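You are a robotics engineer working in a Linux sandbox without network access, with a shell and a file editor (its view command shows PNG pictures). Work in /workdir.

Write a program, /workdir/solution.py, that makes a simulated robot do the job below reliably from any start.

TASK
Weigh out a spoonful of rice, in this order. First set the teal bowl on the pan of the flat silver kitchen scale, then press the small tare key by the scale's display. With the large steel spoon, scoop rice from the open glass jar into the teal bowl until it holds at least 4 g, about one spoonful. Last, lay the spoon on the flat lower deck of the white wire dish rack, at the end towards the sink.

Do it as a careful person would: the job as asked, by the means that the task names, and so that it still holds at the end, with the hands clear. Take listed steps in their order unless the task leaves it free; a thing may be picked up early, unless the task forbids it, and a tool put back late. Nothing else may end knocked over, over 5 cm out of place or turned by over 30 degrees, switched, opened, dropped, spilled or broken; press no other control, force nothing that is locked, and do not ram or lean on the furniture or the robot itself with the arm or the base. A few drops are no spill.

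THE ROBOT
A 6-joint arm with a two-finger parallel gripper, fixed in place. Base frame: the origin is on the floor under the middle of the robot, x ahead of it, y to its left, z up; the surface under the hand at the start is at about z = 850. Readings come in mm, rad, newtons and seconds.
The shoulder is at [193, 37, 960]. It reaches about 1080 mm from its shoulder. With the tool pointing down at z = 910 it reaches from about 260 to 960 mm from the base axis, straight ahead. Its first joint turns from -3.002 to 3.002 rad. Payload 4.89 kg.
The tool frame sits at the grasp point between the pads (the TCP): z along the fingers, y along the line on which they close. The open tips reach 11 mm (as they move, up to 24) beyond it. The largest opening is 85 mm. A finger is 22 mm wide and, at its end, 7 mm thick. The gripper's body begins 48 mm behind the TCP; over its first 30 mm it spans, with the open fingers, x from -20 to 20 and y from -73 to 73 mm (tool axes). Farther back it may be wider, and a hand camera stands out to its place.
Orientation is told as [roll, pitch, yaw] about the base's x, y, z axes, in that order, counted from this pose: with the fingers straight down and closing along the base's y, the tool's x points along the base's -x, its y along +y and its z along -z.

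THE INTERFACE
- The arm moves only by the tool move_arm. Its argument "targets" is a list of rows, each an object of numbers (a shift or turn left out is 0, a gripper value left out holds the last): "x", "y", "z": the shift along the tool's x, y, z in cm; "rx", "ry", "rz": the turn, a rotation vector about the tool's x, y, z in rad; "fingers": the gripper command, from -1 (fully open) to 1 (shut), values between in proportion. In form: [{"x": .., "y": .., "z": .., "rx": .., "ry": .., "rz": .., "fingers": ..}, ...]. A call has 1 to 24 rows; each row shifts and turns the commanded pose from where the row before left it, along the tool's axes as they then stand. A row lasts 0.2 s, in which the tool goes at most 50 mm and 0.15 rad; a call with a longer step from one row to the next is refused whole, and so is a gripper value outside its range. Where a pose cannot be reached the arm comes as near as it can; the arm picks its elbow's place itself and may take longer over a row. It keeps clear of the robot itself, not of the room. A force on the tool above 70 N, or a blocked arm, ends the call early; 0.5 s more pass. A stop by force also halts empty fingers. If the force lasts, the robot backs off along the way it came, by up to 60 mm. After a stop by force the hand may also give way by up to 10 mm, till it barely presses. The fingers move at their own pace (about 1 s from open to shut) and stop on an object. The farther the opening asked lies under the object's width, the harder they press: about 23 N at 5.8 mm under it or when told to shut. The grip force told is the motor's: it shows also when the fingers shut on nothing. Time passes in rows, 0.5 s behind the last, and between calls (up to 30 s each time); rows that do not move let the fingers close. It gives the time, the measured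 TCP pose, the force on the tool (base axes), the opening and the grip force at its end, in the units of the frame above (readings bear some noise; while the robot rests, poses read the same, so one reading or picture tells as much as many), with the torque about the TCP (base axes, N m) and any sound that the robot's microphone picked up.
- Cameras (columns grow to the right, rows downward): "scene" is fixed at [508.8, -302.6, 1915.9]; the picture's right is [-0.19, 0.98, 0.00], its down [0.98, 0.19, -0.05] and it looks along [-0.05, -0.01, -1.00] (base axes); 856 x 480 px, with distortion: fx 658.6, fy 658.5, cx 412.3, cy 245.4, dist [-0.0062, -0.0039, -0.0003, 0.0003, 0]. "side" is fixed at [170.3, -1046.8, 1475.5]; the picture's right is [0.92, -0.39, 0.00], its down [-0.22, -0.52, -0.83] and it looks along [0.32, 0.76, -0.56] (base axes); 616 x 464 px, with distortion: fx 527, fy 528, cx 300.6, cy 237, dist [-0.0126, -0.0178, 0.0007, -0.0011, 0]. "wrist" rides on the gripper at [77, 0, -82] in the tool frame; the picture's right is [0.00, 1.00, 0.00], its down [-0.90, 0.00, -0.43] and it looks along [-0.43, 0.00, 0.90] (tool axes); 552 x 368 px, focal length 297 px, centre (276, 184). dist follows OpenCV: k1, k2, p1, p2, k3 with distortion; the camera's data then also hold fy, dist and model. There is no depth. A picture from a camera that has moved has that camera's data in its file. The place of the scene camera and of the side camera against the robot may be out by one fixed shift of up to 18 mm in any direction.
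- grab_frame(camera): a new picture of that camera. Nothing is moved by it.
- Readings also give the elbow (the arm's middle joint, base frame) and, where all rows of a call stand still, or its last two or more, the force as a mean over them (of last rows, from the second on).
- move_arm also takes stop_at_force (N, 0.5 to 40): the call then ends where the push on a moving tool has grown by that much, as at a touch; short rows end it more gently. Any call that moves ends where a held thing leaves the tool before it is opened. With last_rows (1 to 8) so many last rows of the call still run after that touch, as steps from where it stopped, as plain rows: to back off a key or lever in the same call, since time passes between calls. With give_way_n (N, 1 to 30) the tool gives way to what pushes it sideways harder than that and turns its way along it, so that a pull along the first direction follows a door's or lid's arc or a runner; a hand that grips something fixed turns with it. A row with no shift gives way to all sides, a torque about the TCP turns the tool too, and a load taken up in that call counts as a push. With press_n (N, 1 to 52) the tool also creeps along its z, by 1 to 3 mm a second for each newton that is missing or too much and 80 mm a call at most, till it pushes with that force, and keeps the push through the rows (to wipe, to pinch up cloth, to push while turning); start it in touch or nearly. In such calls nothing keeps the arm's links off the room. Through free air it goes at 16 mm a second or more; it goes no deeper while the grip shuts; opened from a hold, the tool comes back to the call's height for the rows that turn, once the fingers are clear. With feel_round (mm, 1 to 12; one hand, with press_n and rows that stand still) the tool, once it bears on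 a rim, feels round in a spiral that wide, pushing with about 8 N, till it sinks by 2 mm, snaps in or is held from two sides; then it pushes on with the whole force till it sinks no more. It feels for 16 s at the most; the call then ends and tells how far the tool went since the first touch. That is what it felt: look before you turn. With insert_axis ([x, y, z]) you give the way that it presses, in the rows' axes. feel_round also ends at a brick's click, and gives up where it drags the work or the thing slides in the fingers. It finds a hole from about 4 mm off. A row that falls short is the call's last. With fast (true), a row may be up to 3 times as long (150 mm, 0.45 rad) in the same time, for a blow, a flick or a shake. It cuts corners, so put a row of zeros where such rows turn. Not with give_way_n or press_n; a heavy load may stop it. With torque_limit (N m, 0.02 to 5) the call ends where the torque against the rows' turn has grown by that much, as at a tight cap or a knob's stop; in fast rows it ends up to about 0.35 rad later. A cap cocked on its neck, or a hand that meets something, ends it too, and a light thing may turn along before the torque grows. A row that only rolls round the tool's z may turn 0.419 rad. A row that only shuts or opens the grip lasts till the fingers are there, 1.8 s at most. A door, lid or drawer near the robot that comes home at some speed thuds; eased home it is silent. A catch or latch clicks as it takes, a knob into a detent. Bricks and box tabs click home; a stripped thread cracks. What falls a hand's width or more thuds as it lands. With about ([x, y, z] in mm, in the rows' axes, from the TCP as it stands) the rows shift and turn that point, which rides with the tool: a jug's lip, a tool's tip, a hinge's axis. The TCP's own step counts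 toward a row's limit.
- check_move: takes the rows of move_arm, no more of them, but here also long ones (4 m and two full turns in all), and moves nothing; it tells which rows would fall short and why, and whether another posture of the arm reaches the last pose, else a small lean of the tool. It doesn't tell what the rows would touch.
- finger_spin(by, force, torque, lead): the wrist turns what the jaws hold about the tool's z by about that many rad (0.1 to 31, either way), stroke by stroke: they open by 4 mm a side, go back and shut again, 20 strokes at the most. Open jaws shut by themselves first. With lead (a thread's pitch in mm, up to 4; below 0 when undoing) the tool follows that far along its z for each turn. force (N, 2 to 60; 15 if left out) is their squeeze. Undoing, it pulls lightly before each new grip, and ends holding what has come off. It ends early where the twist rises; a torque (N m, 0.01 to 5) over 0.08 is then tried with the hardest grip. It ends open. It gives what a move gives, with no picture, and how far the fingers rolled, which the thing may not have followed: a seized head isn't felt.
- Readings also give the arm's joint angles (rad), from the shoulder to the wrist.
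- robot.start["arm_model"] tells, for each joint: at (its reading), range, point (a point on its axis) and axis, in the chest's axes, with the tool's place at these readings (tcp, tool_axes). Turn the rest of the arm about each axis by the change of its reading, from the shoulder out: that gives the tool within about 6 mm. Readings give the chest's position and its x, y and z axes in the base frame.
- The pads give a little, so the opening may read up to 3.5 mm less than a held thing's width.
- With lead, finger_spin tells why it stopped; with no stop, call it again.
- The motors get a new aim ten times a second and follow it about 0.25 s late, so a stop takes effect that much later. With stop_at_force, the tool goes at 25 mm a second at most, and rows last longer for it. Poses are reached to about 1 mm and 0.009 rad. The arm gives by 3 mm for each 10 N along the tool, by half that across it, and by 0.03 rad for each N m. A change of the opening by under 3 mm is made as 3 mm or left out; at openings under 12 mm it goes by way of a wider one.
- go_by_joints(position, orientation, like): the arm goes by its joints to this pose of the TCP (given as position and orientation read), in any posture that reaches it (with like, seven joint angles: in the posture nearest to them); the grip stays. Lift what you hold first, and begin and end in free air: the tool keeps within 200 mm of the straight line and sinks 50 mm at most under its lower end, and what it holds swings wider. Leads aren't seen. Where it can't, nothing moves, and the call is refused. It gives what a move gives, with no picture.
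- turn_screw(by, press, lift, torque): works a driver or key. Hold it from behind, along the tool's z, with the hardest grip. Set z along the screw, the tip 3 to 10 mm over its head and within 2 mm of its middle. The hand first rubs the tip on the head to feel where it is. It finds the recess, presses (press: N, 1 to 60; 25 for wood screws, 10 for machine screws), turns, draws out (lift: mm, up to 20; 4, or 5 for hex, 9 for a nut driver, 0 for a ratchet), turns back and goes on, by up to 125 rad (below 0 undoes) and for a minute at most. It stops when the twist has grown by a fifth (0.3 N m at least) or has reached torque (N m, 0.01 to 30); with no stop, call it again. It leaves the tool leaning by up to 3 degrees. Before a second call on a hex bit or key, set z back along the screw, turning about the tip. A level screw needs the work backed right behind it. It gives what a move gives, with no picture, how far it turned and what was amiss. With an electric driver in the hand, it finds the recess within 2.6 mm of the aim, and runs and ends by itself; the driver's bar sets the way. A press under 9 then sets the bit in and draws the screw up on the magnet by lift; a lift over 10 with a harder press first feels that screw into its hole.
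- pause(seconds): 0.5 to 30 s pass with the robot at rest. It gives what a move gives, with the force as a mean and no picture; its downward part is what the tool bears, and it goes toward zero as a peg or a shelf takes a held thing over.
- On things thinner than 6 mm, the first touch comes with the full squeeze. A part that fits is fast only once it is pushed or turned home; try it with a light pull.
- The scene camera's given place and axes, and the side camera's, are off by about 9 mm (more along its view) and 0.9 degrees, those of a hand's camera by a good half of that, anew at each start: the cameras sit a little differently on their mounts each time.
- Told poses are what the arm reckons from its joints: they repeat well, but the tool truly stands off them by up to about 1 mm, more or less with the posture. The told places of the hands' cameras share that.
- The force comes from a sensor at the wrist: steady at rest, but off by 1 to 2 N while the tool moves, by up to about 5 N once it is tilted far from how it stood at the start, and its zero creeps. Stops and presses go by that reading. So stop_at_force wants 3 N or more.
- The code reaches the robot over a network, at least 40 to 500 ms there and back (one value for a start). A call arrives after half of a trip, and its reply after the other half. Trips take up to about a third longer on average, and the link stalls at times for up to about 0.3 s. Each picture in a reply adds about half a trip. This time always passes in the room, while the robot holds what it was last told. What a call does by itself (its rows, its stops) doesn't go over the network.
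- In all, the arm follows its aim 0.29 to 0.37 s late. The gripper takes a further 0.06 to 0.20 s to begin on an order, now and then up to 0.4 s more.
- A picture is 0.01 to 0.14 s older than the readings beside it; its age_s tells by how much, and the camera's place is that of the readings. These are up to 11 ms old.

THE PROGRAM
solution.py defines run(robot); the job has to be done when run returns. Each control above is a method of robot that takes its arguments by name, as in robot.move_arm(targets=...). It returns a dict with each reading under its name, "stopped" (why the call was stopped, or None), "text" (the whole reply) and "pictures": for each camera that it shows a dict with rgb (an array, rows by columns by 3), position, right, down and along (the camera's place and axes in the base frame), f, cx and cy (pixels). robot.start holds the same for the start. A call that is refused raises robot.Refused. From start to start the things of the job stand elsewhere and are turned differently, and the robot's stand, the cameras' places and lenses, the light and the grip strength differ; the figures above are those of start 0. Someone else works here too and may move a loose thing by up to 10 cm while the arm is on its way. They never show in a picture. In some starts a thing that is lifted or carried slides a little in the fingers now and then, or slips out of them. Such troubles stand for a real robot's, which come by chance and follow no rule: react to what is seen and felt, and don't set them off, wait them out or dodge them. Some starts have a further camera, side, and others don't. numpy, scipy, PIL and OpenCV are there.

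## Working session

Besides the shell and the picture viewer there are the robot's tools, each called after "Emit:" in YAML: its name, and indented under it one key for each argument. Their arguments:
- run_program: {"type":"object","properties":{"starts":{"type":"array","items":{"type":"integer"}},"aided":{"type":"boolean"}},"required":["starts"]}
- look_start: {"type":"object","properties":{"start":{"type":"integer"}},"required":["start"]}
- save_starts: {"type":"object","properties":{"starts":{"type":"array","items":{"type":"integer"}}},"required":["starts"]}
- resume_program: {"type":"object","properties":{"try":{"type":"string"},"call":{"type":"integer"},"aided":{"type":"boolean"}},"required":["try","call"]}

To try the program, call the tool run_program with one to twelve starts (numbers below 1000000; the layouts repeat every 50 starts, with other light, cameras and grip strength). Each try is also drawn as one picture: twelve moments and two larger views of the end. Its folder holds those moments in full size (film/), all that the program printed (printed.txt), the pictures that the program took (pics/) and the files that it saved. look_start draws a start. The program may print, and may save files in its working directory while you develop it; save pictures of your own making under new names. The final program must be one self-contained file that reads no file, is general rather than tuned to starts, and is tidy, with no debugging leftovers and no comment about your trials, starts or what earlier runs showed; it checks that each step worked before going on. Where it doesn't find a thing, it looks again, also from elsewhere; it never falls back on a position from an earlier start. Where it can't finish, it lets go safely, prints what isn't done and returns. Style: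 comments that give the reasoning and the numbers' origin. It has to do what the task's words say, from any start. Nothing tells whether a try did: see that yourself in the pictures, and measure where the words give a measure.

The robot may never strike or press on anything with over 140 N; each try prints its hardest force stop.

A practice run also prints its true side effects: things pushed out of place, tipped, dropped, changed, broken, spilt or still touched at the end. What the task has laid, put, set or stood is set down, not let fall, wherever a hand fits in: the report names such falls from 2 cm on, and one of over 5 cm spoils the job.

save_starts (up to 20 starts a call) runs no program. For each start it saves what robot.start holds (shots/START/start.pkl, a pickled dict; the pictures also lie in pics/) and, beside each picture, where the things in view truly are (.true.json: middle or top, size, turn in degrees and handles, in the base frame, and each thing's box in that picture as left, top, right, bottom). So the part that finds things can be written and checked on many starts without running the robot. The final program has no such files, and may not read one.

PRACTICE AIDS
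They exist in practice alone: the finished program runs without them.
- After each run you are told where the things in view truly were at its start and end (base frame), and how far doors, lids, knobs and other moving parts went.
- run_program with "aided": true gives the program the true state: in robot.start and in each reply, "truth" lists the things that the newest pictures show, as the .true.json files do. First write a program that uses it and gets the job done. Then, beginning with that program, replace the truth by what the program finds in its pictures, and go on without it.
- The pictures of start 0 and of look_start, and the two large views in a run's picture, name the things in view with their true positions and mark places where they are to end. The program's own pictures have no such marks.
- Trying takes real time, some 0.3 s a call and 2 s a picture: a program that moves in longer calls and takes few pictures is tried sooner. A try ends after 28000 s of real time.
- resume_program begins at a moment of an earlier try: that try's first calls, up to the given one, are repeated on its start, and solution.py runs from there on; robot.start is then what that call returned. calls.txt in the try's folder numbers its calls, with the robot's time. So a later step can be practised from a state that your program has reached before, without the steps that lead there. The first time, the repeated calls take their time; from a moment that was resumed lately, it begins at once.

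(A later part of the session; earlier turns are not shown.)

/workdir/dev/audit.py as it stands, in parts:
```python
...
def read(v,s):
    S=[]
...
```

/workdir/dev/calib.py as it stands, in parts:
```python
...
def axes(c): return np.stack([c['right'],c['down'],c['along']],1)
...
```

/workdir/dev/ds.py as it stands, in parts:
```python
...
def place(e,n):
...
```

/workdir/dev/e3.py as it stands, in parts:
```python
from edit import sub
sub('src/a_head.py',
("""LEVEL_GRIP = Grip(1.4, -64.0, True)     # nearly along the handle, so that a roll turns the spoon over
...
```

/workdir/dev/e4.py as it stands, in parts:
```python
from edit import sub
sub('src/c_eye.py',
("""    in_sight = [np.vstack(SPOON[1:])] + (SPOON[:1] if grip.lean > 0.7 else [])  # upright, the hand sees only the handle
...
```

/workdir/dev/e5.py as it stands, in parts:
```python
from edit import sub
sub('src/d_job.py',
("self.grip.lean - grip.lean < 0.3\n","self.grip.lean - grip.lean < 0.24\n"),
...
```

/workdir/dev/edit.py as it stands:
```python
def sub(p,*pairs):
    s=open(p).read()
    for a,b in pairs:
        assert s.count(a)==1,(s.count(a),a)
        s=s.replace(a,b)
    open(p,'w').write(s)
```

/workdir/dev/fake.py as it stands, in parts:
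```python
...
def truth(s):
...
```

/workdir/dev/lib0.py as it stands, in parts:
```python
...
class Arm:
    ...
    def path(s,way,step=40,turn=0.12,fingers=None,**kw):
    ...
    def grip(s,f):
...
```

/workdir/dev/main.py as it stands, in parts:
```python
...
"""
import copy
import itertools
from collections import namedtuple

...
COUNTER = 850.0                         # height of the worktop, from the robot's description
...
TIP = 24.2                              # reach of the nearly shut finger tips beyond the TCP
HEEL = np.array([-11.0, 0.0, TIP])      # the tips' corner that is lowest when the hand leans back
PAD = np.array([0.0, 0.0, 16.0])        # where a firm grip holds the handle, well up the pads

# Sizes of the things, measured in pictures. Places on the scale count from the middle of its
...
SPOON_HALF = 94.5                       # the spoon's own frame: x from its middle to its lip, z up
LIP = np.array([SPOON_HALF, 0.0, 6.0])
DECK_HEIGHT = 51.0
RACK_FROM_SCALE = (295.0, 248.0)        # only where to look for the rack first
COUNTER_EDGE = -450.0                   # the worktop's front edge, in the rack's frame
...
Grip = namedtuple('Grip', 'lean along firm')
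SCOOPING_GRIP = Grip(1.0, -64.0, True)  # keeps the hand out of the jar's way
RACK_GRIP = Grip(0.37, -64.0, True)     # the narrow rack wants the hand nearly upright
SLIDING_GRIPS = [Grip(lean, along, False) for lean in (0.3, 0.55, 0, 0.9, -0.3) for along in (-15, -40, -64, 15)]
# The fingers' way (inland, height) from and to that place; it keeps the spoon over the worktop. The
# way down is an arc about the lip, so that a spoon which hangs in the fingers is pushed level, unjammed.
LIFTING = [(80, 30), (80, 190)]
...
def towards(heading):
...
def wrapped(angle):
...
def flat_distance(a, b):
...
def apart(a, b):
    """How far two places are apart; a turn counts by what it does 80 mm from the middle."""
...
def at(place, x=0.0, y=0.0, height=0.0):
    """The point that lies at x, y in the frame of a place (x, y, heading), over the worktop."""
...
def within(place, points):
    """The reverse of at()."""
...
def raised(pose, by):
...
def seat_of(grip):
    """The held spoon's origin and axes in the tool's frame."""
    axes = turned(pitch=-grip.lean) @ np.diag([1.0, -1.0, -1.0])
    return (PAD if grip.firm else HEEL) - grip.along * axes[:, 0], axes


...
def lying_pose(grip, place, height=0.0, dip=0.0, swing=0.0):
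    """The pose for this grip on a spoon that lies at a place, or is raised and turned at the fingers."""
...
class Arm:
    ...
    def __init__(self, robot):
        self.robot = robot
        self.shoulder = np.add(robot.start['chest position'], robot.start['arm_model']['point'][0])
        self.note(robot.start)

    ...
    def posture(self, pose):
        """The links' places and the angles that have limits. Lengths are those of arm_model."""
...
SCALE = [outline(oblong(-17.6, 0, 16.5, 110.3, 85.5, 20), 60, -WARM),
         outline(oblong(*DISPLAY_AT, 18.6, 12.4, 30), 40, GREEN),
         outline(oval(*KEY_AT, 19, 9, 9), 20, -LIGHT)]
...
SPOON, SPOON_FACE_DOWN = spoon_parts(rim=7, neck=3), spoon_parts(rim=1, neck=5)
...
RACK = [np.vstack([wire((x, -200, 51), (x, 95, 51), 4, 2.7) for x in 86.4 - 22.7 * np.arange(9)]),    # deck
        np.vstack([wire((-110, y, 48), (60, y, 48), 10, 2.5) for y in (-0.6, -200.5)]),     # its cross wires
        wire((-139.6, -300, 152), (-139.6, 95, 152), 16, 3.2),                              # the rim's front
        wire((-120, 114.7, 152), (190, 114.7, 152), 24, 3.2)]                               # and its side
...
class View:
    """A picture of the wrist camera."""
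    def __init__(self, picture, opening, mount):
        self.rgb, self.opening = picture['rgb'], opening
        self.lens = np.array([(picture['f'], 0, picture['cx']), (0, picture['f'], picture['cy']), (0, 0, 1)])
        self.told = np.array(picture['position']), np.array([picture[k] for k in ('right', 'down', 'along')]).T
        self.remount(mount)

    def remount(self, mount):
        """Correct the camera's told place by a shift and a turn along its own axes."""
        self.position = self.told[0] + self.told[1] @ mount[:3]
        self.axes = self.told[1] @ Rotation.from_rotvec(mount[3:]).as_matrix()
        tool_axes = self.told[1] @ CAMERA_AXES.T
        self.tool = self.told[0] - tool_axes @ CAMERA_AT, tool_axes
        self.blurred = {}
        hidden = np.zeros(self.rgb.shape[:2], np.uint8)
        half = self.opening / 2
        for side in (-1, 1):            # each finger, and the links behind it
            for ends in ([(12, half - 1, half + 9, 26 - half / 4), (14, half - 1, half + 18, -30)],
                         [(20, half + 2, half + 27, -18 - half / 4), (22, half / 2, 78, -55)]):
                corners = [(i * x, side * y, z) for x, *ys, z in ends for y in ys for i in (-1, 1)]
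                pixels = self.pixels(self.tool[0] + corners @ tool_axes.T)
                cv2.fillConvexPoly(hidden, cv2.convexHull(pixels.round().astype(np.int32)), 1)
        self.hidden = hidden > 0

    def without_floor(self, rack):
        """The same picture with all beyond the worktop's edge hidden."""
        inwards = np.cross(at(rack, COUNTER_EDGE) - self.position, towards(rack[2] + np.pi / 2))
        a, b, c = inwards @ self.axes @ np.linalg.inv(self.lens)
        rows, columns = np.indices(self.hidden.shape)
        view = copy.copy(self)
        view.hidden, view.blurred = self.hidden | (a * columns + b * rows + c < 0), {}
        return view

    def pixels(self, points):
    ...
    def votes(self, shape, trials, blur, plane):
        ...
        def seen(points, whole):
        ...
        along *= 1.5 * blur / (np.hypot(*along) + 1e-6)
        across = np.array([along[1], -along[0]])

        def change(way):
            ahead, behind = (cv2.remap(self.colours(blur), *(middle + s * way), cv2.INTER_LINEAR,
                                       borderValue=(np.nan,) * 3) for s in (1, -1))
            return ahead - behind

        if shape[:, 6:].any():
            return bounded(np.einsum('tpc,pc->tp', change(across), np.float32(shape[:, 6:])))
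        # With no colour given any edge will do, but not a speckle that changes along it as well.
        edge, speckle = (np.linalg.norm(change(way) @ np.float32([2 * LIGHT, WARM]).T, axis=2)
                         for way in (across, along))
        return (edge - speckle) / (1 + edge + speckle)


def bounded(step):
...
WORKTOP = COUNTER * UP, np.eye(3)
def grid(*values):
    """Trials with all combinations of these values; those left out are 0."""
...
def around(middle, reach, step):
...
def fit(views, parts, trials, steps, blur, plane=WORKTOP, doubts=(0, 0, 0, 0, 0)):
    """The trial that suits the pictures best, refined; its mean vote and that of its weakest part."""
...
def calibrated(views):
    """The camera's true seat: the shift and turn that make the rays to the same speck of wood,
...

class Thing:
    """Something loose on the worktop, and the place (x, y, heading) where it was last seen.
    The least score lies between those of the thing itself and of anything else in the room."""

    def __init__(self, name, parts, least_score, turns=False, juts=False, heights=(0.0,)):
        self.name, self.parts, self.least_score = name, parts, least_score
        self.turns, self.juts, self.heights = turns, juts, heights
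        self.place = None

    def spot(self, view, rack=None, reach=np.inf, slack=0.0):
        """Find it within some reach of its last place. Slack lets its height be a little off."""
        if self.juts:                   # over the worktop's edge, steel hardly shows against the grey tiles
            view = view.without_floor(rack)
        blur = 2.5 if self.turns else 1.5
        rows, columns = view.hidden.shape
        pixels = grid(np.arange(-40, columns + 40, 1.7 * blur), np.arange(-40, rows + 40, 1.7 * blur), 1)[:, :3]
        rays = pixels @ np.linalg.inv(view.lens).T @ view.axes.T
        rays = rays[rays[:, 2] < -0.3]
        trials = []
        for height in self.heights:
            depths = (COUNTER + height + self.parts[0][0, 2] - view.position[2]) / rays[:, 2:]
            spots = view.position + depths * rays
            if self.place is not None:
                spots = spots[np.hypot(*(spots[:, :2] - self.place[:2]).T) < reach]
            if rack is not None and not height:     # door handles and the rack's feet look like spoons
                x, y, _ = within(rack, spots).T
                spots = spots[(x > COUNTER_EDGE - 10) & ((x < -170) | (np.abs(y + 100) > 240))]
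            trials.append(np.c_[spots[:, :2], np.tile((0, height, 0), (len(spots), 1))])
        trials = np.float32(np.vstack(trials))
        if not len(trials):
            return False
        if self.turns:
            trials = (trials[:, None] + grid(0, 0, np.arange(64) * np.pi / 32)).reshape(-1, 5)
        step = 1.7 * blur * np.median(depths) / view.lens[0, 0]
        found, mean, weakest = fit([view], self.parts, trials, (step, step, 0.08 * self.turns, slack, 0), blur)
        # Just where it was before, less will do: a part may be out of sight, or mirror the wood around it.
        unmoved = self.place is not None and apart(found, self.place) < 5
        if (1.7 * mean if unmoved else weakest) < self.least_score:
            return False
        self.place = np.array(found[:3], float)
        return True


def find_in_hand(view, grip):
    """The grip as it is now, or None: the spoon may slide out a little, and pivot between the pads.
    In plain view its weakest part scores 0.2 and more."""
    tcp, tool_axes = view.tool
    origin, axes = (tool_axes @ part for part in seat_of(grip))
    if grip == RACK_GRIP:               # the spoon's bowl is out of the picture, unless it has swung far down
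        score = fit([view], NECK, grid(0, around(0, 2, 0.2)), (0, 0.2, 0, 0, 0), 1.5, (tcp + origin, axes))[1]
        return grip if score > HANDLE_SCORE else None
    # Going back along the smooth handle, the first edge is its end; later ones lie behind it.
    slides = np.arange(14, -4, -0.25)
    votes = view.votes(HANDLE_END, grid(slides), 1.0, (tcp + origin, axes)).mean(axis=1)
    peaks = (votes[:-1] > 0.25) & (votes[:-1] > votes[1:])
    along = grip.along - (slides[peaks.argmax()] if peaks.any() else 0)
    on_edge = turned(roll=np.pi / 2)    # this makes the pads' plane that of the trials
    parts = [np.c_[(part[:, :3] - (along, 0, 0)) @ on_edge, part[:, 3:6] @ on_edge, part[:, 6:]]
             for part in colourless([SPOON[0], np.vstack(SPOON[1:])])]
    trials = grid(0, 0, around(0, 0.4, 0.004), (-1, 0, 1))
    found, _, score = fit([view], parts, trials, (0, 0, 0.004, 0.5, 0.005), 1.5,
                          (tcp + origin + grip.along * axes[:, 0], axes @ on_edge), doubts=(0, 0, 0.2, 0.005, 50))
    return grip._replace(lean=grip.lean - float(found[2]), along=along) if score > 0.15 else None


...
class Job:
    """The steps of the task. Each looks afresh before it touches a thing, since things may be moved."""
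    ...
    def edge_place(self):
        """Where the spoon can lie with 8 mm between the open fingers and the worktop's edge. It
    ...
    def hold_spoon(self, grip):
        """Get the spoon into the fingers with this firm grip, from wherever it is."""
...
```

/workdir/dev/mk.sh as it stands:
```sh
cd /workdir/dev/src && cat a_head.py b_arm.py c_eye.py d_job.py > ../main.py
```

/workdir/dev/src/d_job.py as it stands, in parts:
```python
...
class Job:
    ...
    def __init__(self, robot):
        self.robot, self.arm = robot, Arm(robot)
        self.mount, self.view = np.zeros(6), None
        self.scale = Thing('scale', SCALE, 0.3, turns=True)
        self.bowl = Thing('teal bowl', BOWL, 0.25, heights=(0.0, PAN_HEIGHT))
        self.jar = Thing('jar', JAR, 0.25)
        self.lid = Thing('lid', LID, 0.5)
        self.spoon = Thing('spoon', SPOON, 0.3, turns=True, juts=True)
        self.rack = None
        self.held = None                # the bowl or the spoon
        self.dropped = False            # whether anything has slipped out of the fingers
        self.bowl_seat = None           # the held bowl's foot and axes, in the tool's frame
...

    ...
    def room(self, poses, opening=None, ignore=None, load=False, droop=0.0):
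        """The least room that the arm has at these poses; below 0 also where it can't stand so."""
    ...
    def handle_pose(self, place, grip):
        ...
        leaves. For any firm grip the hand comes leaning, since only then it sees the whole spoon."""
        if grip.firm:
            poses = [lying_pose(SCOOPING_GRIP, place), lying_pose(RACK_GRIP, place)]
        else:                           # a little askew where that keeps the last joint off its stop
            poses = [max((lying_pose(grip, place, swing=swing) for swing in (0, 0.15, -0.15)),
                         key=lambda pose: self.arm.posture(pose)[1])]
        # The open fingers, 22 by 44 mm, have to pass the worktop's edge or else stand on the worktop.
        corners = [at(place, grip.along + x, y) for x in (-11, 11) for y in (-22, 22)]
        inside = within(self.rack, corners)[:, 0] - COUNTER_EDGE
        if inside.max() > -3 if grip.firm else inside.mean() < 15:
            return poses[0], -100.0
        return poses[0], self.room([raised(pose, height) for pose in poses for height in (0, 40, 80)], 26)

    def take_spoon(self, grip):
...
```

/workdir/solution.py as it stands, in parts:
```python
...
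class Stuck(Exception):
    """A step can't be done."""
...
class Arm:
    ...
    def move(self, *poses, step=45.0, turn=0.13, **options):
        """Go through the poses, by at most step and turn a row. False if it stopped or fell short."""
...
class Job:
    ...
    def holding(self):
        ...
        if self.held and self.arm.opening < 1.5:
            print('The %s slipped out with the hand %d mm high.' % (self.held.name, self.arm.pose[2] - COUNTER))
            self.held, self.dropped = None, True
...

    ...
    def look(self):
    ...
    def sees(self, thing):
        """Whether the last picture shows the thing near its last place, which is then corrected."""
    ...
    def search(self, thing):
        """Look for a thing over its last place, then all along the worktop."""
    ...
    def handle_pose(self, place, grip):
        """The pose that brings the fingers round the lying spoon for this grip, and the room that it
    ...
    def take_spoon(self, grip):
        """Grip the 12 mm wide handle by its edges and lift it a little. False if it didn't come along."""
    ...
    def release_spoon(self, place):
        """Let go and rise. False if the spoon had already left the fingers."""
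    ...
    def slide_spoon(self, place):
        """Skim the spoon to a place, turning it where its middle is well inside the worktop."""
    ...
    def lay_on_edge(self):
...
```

View /workdir/dev/m1.png

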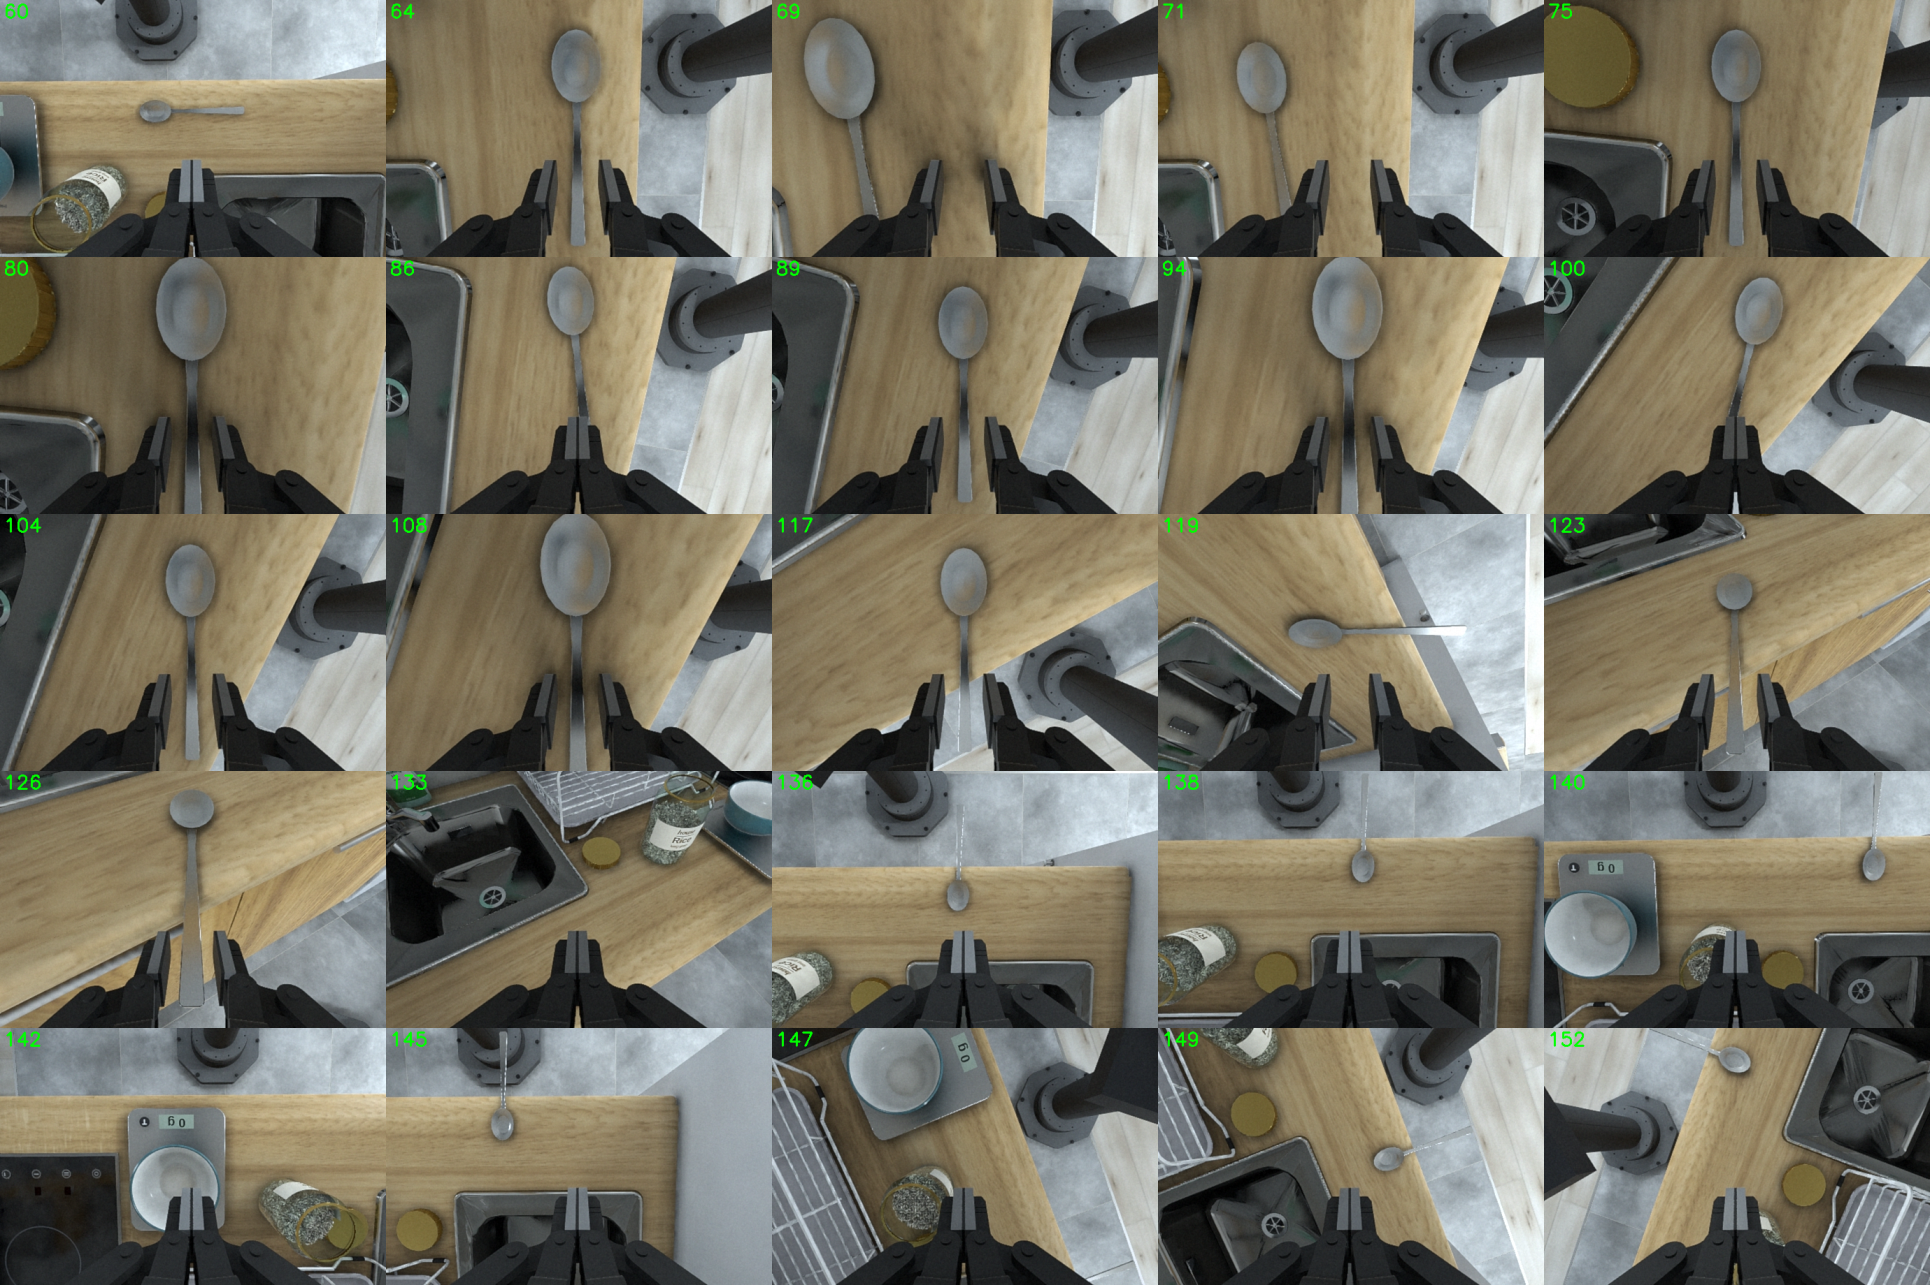

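```bash
cd /workdir/dev; python3 - <<'E'
from edit import sub
sub('src/a_head.py',
('''LIP = np.array([SPOON_HALF, 0.0, 6.0])
''','''LIP = np.array([SPOON_HALF, 0.0, 6.0])
BALANCE = 25                            # it balances about here, on its neck
'''))
sub('src/c_eye.py',
('''        self.blurred = {}
        hidden =''','''        self.blurred, self.edge = {}, None
        hidden ='''),
('''    def without_floor(self, rack):
        """The same picture with all beyond the worktop's edge hidden."""
        inwards = np.cross(at(rack, COUNTER_EDGE) - self.position, towards(rack[2] + np.pi / 2))
        a, b, c = inwards @ self.axes @ np.linalg.inv(self.lens)
        rows, columns = np.indices(self.hidden.shape)
        view = copy.copy(self)
        view.hidden, view.blurred = self.hidden | (a * columns + b * rows + c < 0), {}
        return view
''','''    def on_worktop(self, rack, columns, rows):
        """Which of these pixels lie on the worktop's side of its front edge."""
        inwards = np.cross(at(rack, COUNTER_EDGE) - self.position, towards(rack[2] + np.pi / 2))
        a, b, c = inwards @ self.axes @ np.linalg.inv(self.lens)
        return a * columns + b * rows + c >= 0

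    def without_floor(self, rack):
        """The same picture with all beyond the worktop's edge hidden."""
        view = copy.copy(self)
        view.hidden, view.blurred = self.hidden | ~self.on_worktop(rack, *np.indices(self.hidden.shape)[::-1]), {}
        return view

    def with_grey_floor(self, rack):
        """The same picture, but colours count only on the worktop."""
        view = copy.copy(self)
        view.coloured = functools.partial(self.on_worktop, rack)
        return view
'''),
('''        self.blurred, self.edge = {}, None
''','''        self.blurred = {}
'''),
('''        self.rgb, self.opening = picture['rgb'], opening
''','''        self.rgb, self.opening = picture['rgb'], opening
        self.coloured = lambda columns, rows: True      # the pixels at which colours tell something
'''),
('''        if shape[:, 6:].any():
            return bounded(np.einsum('tpc,pc->tp', change(across), np.float32(shape[:, 6:])))
        # With no colour given any edge will do, but not a speckle that changes along it as well.
''','''        coloured = shape[:, 6:].any() & self.coloured(*middle)
        votes = bounded(np.einsum('tpc,pc->tp', change(across), np.float32(shape[:, 6:])))
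        if np.all(coloured):
            return votes
        # With no colour to go by any edge will do, but not a speckle that changes along it as well.
'''),
('''        return (edge - speckle) / (1 + edge + speckle)
''','''        return np.where(coloured, votes, (edge - speckle) / (1 + edge + speckle))
'''))
sub('src/a_head.py',('import copy\n','import copy\nimport functools\n'))
E
sh mk.sh; cat > offl.py <<'E'
"""Views of an unlogged run, from its pictures."""
import json,cv2,numpy as np,glob,pickle
from main import *
def load(run):
    D=f'/workdir/runs/{run}/pics/'; ns=[int(f[-13:-10]) for f in sorted(glob.glob(D+'*_wrist.png'))]
    def V(n,op,m):
        j=json.load(open(D+'%03d_wrist.json'%n)); j['rgb']=cv2.imread(D+'%03d_wrist.png'%n)[...,::-1].copy(); return View(j,op,m)
    vs=[V(n,85,np.zeros(6)) for n in ns[1:13]]
    k=next(i for i,v in enumerate(vs) if v.tool[0][2]<1170); vs=vs[k:k+6]
    m=calibrated(vs)
    for v in vs: v.remount(m)
    sc=Thing('scale',SCALE,0.3,turns=True); sc.spot(vs[1]); rack=np.r_[at(sc.place,*RACK_FROM_SCALE)[:2],sc.place[2]]
    trials = grid(*(around(*axis) for axis in zip(rack, (60, 60, 0.06), (3, 3, 0.02))))
    rack,_,s=fit(vs[-2:],RACK,trials,(3,3,0.02,0,0),1.5); assert s>0.2
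    return ns,(lambda n,op: V(n,op,m)),rack[:3].astype(float),m
E
cat > t_jut.py <<'E'
from offl import *
import main,time
np.set_printoptions(precision=2,suppress=True)
def spot2(view,rack):
    view=view.with_grey_floor(rack); blur=2.5
    rows, columns = view.hidden.shape
    pixels = grid(np.arange(-40, columns + 40, 1.7 * blur), np.arange(-40, rows + 40, 1.7 * blur), 1)[:, :3]
    rays = pixels @ np.linalg.inv(view.lens).T @ view.axes.T; rays = rays[rays[:, 2] < -0.3]
    depths = (COUNTER + 7 - view.position[2]) / rays[:, 2:]; spots = view.position + depths * rays
    x=within(rack,spots)[:,0]-COUNTER_EDGE; spots=spots[(x>-30)&(x<80)]
    if not len(spots): return None
    trials=(np.float32(np.c_[spots[:,:2],np.zeros((len(spots),3))])[:,None]+grid(0, 0, np.arange(64) * np.pi / 32)).reshape(-1,5)
    x=within(rack,trials[:,:3])[:,0]+BALANCE*np.cos(trials[:,2]-rack[2])-COUNTER_EDGE; trials=trials[x>-5]
    if not len(trials): return None
    step = 1.7 * blur * np.median(depths) / view.lens[0, 0]
    f,mean,weak=fit([view],SPOON,trials,(step,step,0.08,0,0),blur)
    return within(rack,at(f))[:2]-[COUNTER_EDGE,0],round(float(wrapped(f[2]-rack[2])),2),round(float(mean),2),round(float(weak),2),np.array([np.nanmean(view.votes(p,[f],1.0,WORKTOP)) for p in SPOON])
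if __name__=='__main__':
  for run,lo in (('065_start205',117),('058_start44',246)):
    ns,V,rack,m=load(run); print(run,rack.tolist(),m.tolist())
    for n in ns:
        if n>=lo: t=time.time(); print(n,*(spot2(V(n,26 if n<130 or n>200 else 0),rack) or ()),round(time.time()-t,1))
E
python3 t_jut.py 2>&1 | grep -v Warn
```

```text
  return within(rack,at(f))[:2]-[COUNTER_EDGE,0],round(float(wrapped(f[2]-rack[2])),2),round(float(mean),2),round(float(weak),2),np.array([np.nanmean(view.votes(p,[f],1.0,WORKTOP)) for p in SPOON])
065_start205 [642.531235283687, -641.5985847320964, 5.409576793631432] [1.7785287054942567, -1.3428685909169047, -4.186605597475312, 0.010609234549711641, -0.0003767918301938227, 0.008346848968926252]
117 [ 28.21 235.23] -0.51 0.51 0.44 [0.6  0.44 0.46] 1.2
119 [ 28.52 235.96] -0.51 0.61 0.56 [0.62 0.56 0.65] 0.8
123 [ 28.45 234.75] -0.5 0.49 0.38 [0.62 0.41 0.38] 0.9
126 [ 28.23 234.96] -0.5 0.55 0.49 [0.64 0.49 0.49] 1.1
133 [  70.79 -189.32] -0.09 0.34 -0.06 [ 0.36  0.64 -0.06] 0.7
136 [-12.14 223.63] -0.01 0.44 0.27 [0.63 0.33 0.27] 0.6
138 [-14.14 226.36] -0.03 0.44 0.27 [0.64 0.32 0.27] 0.7
140 [-13.67 225.21] -0.01 0.49 0.37 [0.65 0.37 0.38] 0.7
142 [  -9.11 -182.21] 1.65 0.33 0.28 [0.28 0.33 0.39] 0.6
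145 [-14.12 226.35] -0.04 0.55 0.45 [0.64 0.53 0.45] 0.6
147 [   1.13 -239.09] -1.53 0.32 0.0 [ nan 0.65 0.01] 0.6
149 [-13.43 224.59] -0.02 0.44 0.24 [0.66 0.24 0.33] 0.6
152 [-13.16 227.9 ] -0.05 0.49 0.24 [0.65 0.24 0.41] 0.6
058_start44 [629.942732567522, -622.5937943241527, 5.423236997958022] [2.6518254846062432, 0.5973012832292751, 5.047732621509964, -0.001347880283591505, -0.01031331343065096, 0.0012324290249316099]
246 [ 74.09 284.33] -0.26 0.6 0.4 [0.6 0.6 0.6] 0.8
249 [ 53.17 353.01] 0.66 0.55 0.42 [0.63 0.42 0.52] 1.1
252 [  2.87 470.43] 1.54 0.3 0.0 [ nan 0.02 0.62] 1.2
253 [  2.85 470.45] 1.54 0.3 0.0 [ nan 0.02 0.62] 1.2
256 [-0.66 54.56] -1.54 0.31 0.0 [ nan 0.63 0.02] 0.6
258 [  0.41 484.55] 1.53 0.33 0.04 [0.53 0.04 0.61] 0.7
260 [  -0.45 -314.46] -1.55 0.31 0.0 [0.19 0.64 0.  ] 0.7
262 [ 0.38 67.64] 1.53 0.35 0.0 [ nan 0.07 0.65] 0.7
264 [-0.56 61.79] -1.54 0.32 0.0 [ nan 0.64 0.02] 0.7
267 [   1.84 -226.  ] -1.52 0.32 0.0 [0.04 0.63 0.03] 0.6
269 [ 0.51 54.68] -1.53 0.33 0.01 [0.25 0.63 0.05] 0.6
271 [ -0.61 -82.41] -1.53 0.32 0.0 [0.09 0.65 0.  ] 0.6
```

```bash
cd /workdir/dev; python3 - <<'E'
from edit import sub
import re
s=open('src/c_eye.py').read()
a=s.index('class Thing:'); b=s.index('def find_in_hand')
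s=s[:a]+'''class Thing:
    """Something loose on the worktop, and the place (x, y, heading) where it was last seen.
    The least score lies between those of the thing itself and of anything else in the room."""

    def __init__(self, name, parts, least_score, turns=False, heights=(0.0,)):
        self.name, self.parts, self.least_score = name, parts, least_score
        self.turns, self.heights = turns, heights
        self.blur = 2.5 if turns else 1.5
        self.place = None

    def trials(self, view, rack, reach, slack=0.0):
        """The places in the picture where it could be, and the steps between them."""
        rows, columns = view.hidden.shape
        pitch = 1.7 * self.blur
        pixels = grid(np.arange(-40, columns + 40, pitch), np.arange(-40, rows + 40, pitch), 1)[:, :3]
        rays = pixels @ np.linalg.inv(view.lens).T @ view.axes.T
        rays = rays[rays[:, 2] < -0.3]
        trials = []
        for height in self.heights:
            depths = (COUNTER + height + self.parts[0][0, 2] - view.position[2]) / rays[:, 2:]
            spots = view.position + depths * rays
            if self.place is not None:
                spots = spots[np.hypot(*(spots[:, :2] - self.place[:2]).T) < reach]
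            if rack is not None and not height:     # door handles and the rack's feet look like spoons
                x, y, _ = within(rack, spots).T
                spots = spots[(x > COUNTER_EDGE - BALANCE) & ((x < -170) | (np.abs(y + 100) > 240))]
            trials.append(np.c_[spots[:, :2], np.tile((0, height, 0), (len(spots), 1))])
        trials = np.float32(np.vstack(trials))
        if self.turns:
            trials = (trials[:, None] + grid(0, 0, np.arange(64) * np.pi / 32)).reshape(-1, 5)
        step = pitch * np.median(depths) / view.lens[0, 0] if len(trials) else 0
        return trials, (step, step, 0.08 * self.turns, slack, 0)

    def spot(self, view, rack=None, reach=np.inf, slack=0.0):
        """Find it within some reach of its last place. Slack lets its height be a little off."""
        trials, steps = self.trials(view, rack, reach, slack)
        if not len(trials):
            return False
        found, mean, weakest = fit([view], self.parts, trials, steps, self.blur)
        # Just where it was before, less will do: a part may be out of sight, or mirror the wood around it.
        unmoved = self.place is not None and apart(found, self.place) < 5
        if (1.7 * mean if unmoved else weakest) < self.least_score:
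            return False
        self.place = np.array(found[:3], float)
        return True


class Spoon(Thing):
    """It may jut over the worktop's edge, where steel hardly shows against the grey tiles."""

    def spot(self, view, rack=None, reach=np.inf, slack=0.0):
        return super().spot(view.without_floor(rack), rack, reach, slack) or self.spot_on_brink(view, rack, reach)

    def spot_on_brink(self, view, rack, reach):
        """With little of it left on the worktop, its faint outline over the floor has to help. The
        spoon's mean vote is then 0.44 and more, that of the bare edge up to 0.35."""
        trials, steps = self.trials(view, rack, reach)
        inside = within(rack, trials[:, :3])[:, 0] + BALANCE * np.cos(trials[:, 2] - rack[2]) - COUNTER_EDGE
        trials = trials[(inside > 0) & (inside < 50)]
        if not len(trials):
            return False
        found, mean, weakest = fit([view.with_grey_floor(rack)], self.parts, trials, steps, self.blur)
        if mean < 0.4 or weakest < 0.15:
            return False
        self.place = np.array(found[:3], float)
        return True


'''+s[b:]
open('src/c_eye.py','w').write(s)
sub('src/a_head.py',
('''for along in (-15, -40, -64, 15)]
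''','''for along in (-15, -40, -64, 15)]
SLIDING_GRIPS += [Grip(0.55, BALANCE, False), Grip(-0.3, BALANCE + 5, False)]       # for a spoon on the brink
'''),
('''    return (PAD if grip.firm else HEEL) - grip.along * axes[:, 0], axes
''','''    held_at = PAD if grip.firm else HEEL if grip.lean >= 0 else TOE
    return held_at - grip.along * axes[:, 0], axes
'''),
('''when the hand leans back
''','''when the hand leans back
TOE = np.array([11.0, 0.0, TIP])        # and when it leans forward
'''))
sub('src/d_job.py',
("Thing('spoon', SPOON, 0.3, turns=True, juts=True)","Spoon('spoon', SPOON, 0.3, turns=True)"),
('''        if grip.firm:
            poses = [lying_pose(SCOOPING_GRIP, place), lying_pose(RACK_GRIP, place)]
        else:                           # a little askew where that keeps the last joint off its stop
            poses = [max((lying_pose(grip, place, swing=swing) for swing in (0, 0.15, -0.15)),
                         key=lambda pose: self.arm.posture(pose)[1])]
        # The open fingers, 22 by 44 mm, have to pass the worktop's edge or else stand on the worktop.
        corners = [at(place, grip.along + x, y) for x in (-11, 11) for y in (-22, 22)]
        inside = within(self.rack, corners)[:, 0] - COUNTER_EDGE
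        if inside.max() > -3 if grip.firm else inside.mean() < 15:
            return poses[0], -100.0
        return poses[0], self.room([raised(pose, height) for pose in poses for height in (0, 40, 80)], 26)
''','''
        def inland(xs, ys):             # how far inside the worktop's edge the innermost of these corners is
            return max(within(self.rack, at(place, grip.along + x, y))[0] for x in xs for y in ys) - COUNTER_EDGE

        if grip.firm:
            poses = [lying_pose(SCOOPING_GRIP, place), lying_pose(RACK_GRIP, place)]
            # The open fingers, 22 by 44 mm, have to pass the edge; much farther out, a brush would tip the spoon off.
            margin = np.inf if -28 < inland((-11, 11), (-22, 22)) < -3 else -100.0
        else:                           # a little askew where that keeps the last joint off its stop
            poses = [max((lying_pose(grip, place, swing=swing) for swing in (0, 0.15, -0.15)),
                         key=lambda pose: self.arm.posture(pose)[1])]
            margin = inland([0], (-13, 13))         # one tip at least has to feel the worktop
        return poses[0], min(margin, self.room([raised(pose, by) for pose in poses for by in (0, 40, 80)], 26))
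'''))
E
sh mk.sh; awk 'length>120' main.py; grep -n "juts\|spot" fake.py | head; cat > t_jut2.py <<'E'
import harness,sys,glob,numpy as np,main,warnings
from main import *
from multiprocessing import Pool
warnings.simplefilter('ignore')
def one(f):
    L=harness.load(f); P=[e for e in L[1:] if 'cam' in e]
    vs=[View(e['cam'],85,np.zeros(6)) for e in P if 'survey/look_at' in e['tag']][:6]; m=calibrated(vs)
    T=L[-1]['truth']['dish rack']; rack=np.r_[T['top'][:2],np.radians(T['yaw']+90)]
    for v in vs: v.remount(m)
    rack=fit(vs[-2:],RACK,grid(*(around(*a) for a in zip(rack,(9,9,0.04),(3,3,0.02)))),(3,3,0.02,0,0),1.5)[0][:3].astype(float)
    out=[]; op=85; last=[None]; f0=main.fit
    def spy(*a,**k): last[0]=f0(*a,**k); return last[0]
    main.fit=spy
    for e in L[1:]:
        op=e.get('opening',op)
        if 'cam' not in e or any(w in e['tag'] for w in('come_by','seated','fill_bowl/read')): continue
        s=Spoon('spoon',SPOON,0.3,turns=True); last[0]=None; ok=s.spot_on_brink(View(e['cam'],op,m),rack,np.inf)
        if last[0] is not None:
            fd,mean,weak=last[0]; d=flat_distance(fd,e['truth']['spoon']['centre'])
            out.append((f.split('/')[-2],e['n'],e['tag'][-40:],ok,round(d),round(float(mean),2),round(float(weak),2),(within(rack,at(fd))[:2]-[COUNTER_EDGE,0]).round().tolist(),round(float(wrapped(fd[2]-rack[2])),2)))
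    main.fit=f0
    return out
if __name__=='__main__':
    R=sum(Pool(4).map(one,sorted(glob.glob('/workdir/runs/05[67]_*/log.pkl'))),[])
    N=[r for r in R if r[4]>15]; P=[r for r in R if r[4]<=15]
    print(len(N),'neg',sum(r[3] for r in N),'accepted;',len(P),'pos',sum(r[3] for r in P),'accepted')
    for r in sorted(N,key=lambda r:-min(r[5]-0.4,r[6]-0.15))[:14]: print(r)
    print(np.percentile([r[5] for r in P],[0,2,10,50]),np.percentile([r[6] for r in P],[0,2,10,50]))
E
nproc; time python3 t_jut2.py
```

```text
67:    def spot(self,view,rack=None,reach=np.inf,slack=0):
72:    Thing.spot=spot; M.calibrated=lambda v:np.zeros(6); M.fit=lambda *a,**k:(np.r_[F.rack,0,0],1,1)
2
339 neg 1 accepted; 322 pos 305 accepted
('056_start114', 50, 'fill_bowl/hold_spoon/search/look', False, 134, 0.4, 0.2, [-37.0, 94.0], -0.26)
('057_start153', 5, 'survey/look', True, 417, 0.4, 0.19, [-5.0, 480.0], 1.49)
('056_start110', 5, 'survey/look', False, 375, 0.38, 0.16, [-5.0, 484.0], 1.5)
('057_start179', 48, 'fill_bowl/hold_spoon/search/look', False, 135, 0.38, 0.16, [-14.0, 23.0], 0.68)
('056_start114', 53, 'bowl/hold_spoon/take_spoon/close_in/look', False, 16, 0.37, 0.14, [79.0, 73.0], 3.04)
('056_start130', 5, 'survey/look', False, 284, 0.36, 0.24, [27.0, 394.0], -0.93)
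('056_start133', 30, 'set_bowl/close_in/look', False, 196, 0.36, 0.22, [42.0, -84.0], 1.52)
('057_start189', 5, 'survey/look_at/look', False, 120, 0.36, 0.18, [0.0, -15.0], 1.53)
('057_start166', 7, 'survey/look_at/look', False, 124, 0.35, 0.11, [-1.0, -23.0], 1.53)
('056_start133', 11, 'survey/look_at/look', False, 267, 0.34, 0.24, [28.0, 376.0], -0.48)
('057_start177', 52, 'fill_bowl/hold_spoon/search/look', False, 274, 0.34, 0.1, [-0.0, 367.0], 1.54)
('056_start130', 13, 'survey/look_at/look', False, 264, 0.33, 0.21, [16.0, 372.0], -0.57)
('057_start150', 3, 'survey/look', False, 133, 0.45, 0.07, [-0.0, 179.0], -1.24)
('057_start166', 30, 'set_bowl/close_in/look', False, 169, 0.33, 0.07, [40.0, -87.0], 1.51)
[0.32 0.45 0.49 0.55] [0.   0.   0.34 0.46]
real	5m56.487s
user	11m41.782s
sys	0m3.035s
```

```bash
cd /workdir/dev; python3 - <<'E'
from edit import sub
sub('src/c_eye.py',("that of the bare edge up to 0.35.","that of other things by the edge up to 0.4."),("if mean < 0.4 or weakest < 0.15:","if mean < 0.42 or weakest < 0.2:"))
E
sh mk.sh; sed -n 60,80p fake.py; cat > exp_brink.py <<'E'
import sys,pickle; sys.path.insert(0,'/workdir/dev')
import harness
from main import *
STATES=[]
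def go(robot):
    st=pickle.load(open('/workdir/shots/5/start.pkl','rb'))
    robot.start=dict(robot.start,arm_model=robot.start.get('arm_model',st['arm_model'])); robot.start.setdefault('chest position',st['chest position'])
    J=Job(robot); J.rack=np.array([642.53,-641.6,5.40958-2*np.pi]); arm=J.arm
    J.mount=np.array([1.7785,-1.3429,-4.1866,0.010609,-0.000377,0.008347])
    J.scale.place=np.array([263,-576,J.rack[2]]); J.bowl.place=np.array([266.,-577,0]); J.jar.place=np.array([440.,-485,0]); J.lid.place=np.array([560.,-448,0])
    J.spoon.place=J.edge_place(); J.dropped=True
    ts=J.take_spoon
    def rel(p): return (within(J.rack,at(p))[:2]-[COUNTER_EDGE,0]).round().tolist(),round(float(wrapped(p[2]-J.rack[2])),2)
    def take(g):
        r=ts(g); s=robot.truth['spoon']; print('take',tuple(g),r,'seen',*rel(J.spoon.place),'true',*rel(np.r_[s['centre'][:2],np.radians(s['yaw'])]),s['tilt']); return r
    J.take_spoon=take
    J.hold_spoon(SCOOPING_GRIP); print('held',J.grip)
def run(robot): harness.go(robot,go)
E
cp exp_brink.py ../solution.py
```

```text
        if 'pour' in who and 'travel' not in who: s.grams+=0.6
        return s.reply()
    def grab_frame(s,camera):
        R=axes_of(s.pose); A=R@CAMERA_AXES; s.t+=0.3
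        return {'pictures':{'wrist':dict(rgb=np.zeros((368,552,3),np.uint8),f=296.7,cx=276,cy=184,position=s.pose[:3]+R@CAMERA_AT,right=A[:,0],down=A[:,1],along=A[:,2])}}
def trial(k,seed):
    F=Fake(k,np.random.default_rng(seed*100+k),seed>0); log=collections.Counter()
    def spot(self,view,rack=None,reach=np.inf,slack=0):
        p=F.P[self.name]; t=np.r_[p,18*(self.name=='teal bowl' and flat_distance(p,F.P['scale'])<30),0]
        vis=[np.isfinite(view.votes(q,t[None],1.0,WORKTOP)).mean() for q in self.parts]
        if (min(vis)<0.3 and not(self.place is not None and apart(p,self.place)<5)) or np.mean(vis)<0.5 or (self.place is not None and flat_distance(p,self.place)>reach): log['miss '+self.name]+=1; return False
        self.place=p.copy(); return True
    Thing.spot=spot; M.calibrated=lambda v:np.zeros(6); M.fit=lambda *a,**k:(np.r_[F.rack,0,0],1,1)
    M.read_display=lambda v,sc:int(F.grams)+260*(not F.tared); F.tared=False; M.find_in_hand=lambda v,g:g._replace(lean=F.job.taken[0]+F.droop)
    M.face_down=lambda v,p:log.update(['fd']) or log['fd']==1
    init=Job.__init__
    def ini(self,r): init(self,r); F.job=self; self.dropped=k%2==0
    Job.__init__=ini; ts=Job.take_spoon
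    def take(self,g): log['take']+=1; return ts(self,g)
    bw=Job.best_way
    def best(self,w,wanted,droop=0.0):
```

Emit:
resume_program:
  try: "065_start205"
  call: 108
  aided: true

```text
start 205: the program ran to its end; ended at 235 s after 32 calls; force stops 0; side effects: spoon is still touched; picture: runs/066_start205/film.png
truly, at the start (base frame, mm): bowl middle [704.0, -119.0, 880.0], turned -123.0 degrees; kitchen scale pan top [263.0, -576.0, 868.0], turned -140.0 degrees; kitchen scale tare button middle [155.0, -532.0, 869.0], slid to -0.0 (shut 0.0, open 2.0); spoon middle [477.0, -270.0, 853.0], turned -140.0 degrees; rice jar middle [440.0, -485.0, 924.0], turned -162.0 degrees; dish rack top [643.0, -643.0, 901.0], turned -140.0 degrees; kitchen scale middle [252.0, -562.0, 859.0], turned -140.0 degrees; hob power key middle [142.0, -662.0, 856.0], slid to -0.0 (shut 0.0, open 2.0); back ring key middle [100.0, -697.0, 856.0], slid to -0.0 (shut 0.0, open 2.0)
truly, at the end (base frame, mm): bowl middle [266.0, -577.0, 898.0], turned -127.0 degrees; kitchen scale pan top [263.0, -576.0, 868.0], turned -140.0 degrees; kitchen scale tare button middle [155.0, -532.0, 869.0], slid to -0.0 (shut 0.0, open 2.0); spoon middle [568.0, -246.0, 1039.0], turned -79.0 degrees; rice jar middle [440.0, -485.0, 924.0], turned -162.0 degrees; dish rack top [643.0, -643.0, 901.0], turned -140.0 degrees; lid middle [560.0, -448.0, 858.0], turned 130.0 degrees
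truly, parts that move: kitchen scale tare button slides from 0 (shut) to 2 (open) mm: -0 at the start, -0 to 2 on the way, -0 at the end; hob power key slides from 0 (shut) to 2 (open) mm: -0 at the start, -0 to -0 on the way, -0 at the end; back ring key slides from 0 (shut) to 2 (open) mm: -0 at the start, -0 to -0 on the way, -0 at the end; front ring key slides from 0 (shut) to 2 (open) mm: -0 at the start, -0 to -0 on the way, -0 at the end; hob minus key slides from 0 (shut) to 2 (open) mm: -0 at the start, -0 to -0 on the way, -0 at the end; tap spout turns from -28 (shut) to 28 (open) degrees: 0 at the start, 0 to 0 on the way, 0 at the end; left sink cupboard door turns from 0 (shut) to 88 (open) degrees: 0 at the start, 0 to 0 on the way, 0 at the end; cutlery drawer slides from 0 (shut) to 350 (open) mm: 0 at the start, 0 to 0 on the way, 0 at the end
STOP 0  stopped in row 8: the held thing left the tool; the commanded pose is now the measured one
take (-0.3, 30, False) True seen [-14.0, 226.0] -0.03 true [-13.0, 225.0] -0.03 1
take (1.0, -64.0, True) True seen [21.0, 239.0] -0.48 true [21.0, 237.0] -0.49 0
held Grip(lean=1.0593311119022897, along=np.float64(-63.5), firm=True)
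calls 33 pics 9 t None real 163
```

```bash
cd /workdir/dev; python3 - <<'E'
from edit import sub
sub('exp_brink.py',("STATES=[]","STATES=[(7,-1.57),(36,3.0),(-4,0.8),(8,1.6),(28,-2.4),(-8,-0.7)]"),
("    J.hold_spoon(SCOOPING_GRIP); print('held',J.grip)\n","""    def pick():
        for _ in range(3):
            J.search(J.spoon)
            if J.take_spoon(max(SLIDING_GRIPS, key=lambda g: min(18, J.handle_pose(J.spoon.place, g)[1]))): return
        raise Stuck('no pick')
    for d,h in STATES:
        pick(); J.slide_spoon(np.r_[at(J.rack,-385,230)[:2],J.rack[2]+h])
        target=np.r_[at(J.rack,COUNTER_EDGE+d,230)[:2],J.rack[2]+h]
        J.look(); J.sees(J.spoon); assert J.take_spoon(max(SLIDING_GRIPS[3::4],key=lambda g:min(18,J.handle_pose(J.spoon.place,g)[1],J.room([lying_pose(g,target)]))))
        arm.move(lying_pose(J.grip,target,3),step=15); arm.move(lying_pose(J.grip,target,0.7)); J.release_spoon(target)
        J.spoon.place=J.edge_place(); print('state',d,h)
    pick(); J.lay_on_edge()
"""))
E
cp exp_brink.py ../solution.py; cd ..; grep -H "slipped" runs/0{2,3,4,5,6}*/printed.txt | sed 's/runs.//; s/.printed.txt:The//; s/slipped out with the hand//; s/ mm high.//; s/_start/_/' | tr '\n' ';'; ls -d runs/0{2,3,4,5,6}* | wc -l
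```

```text
038_33 spoon  281;038_34 spoon  29;038_34 spoon  45;044_19 spoon  29;044_19 spoon  29;044_19 spoon  29;044_19 spoon  29;044_19 spoon  29;044_19 spoon  29;044_19 spoon  35;044_19 spoon  29;044_19 spoon  46;044_19 spoon  29;044_19 spoon  29;044_30 spoon  29;044_30 spoon  30;044_30 spoon  29;044_30 spoon  189;044_30 spoon  29;044_30 spoon  45;044_30 spoon  45;044_30 spoon  29;044_30 spoon  29;044_30 spoon  29;044_30 spoon  189;044_30 spoon  29;044_30 spoon  29;044_30 spoon  29;044_30 spoon  29;044_30 spoon  45;044_30 spoon  29;044_30 spoon  63;044_58 spoon  34;044_58 spoon  46;044_58 spoon  46;044_58 spoon  29;044_58 spoon  29;044_58 spoon  62;044_58 spoon  30;044_58 spoon  29;044_58 spoon  30;044_58 spoon  30;044_58 spoon  62;044_58 spoon  29;056_105 spoon  115;056_110 spoon  30;056_121 spoon  30;057_173 spoon  29;057_185 spoon  30;057_185 spoon  30;057_185 spoon  29;058_41 spoon  181;058_44 spoon  39;058_44 spoon  168;058_46 spoon  29;058_46 spoon  30;058_46 spoon  212;058_47 spoon  205;065_203 spoon  44;065_203 spoon  30;065_205 spoon  30;065_205 spoon  30;065_205 spoon  198;159
```

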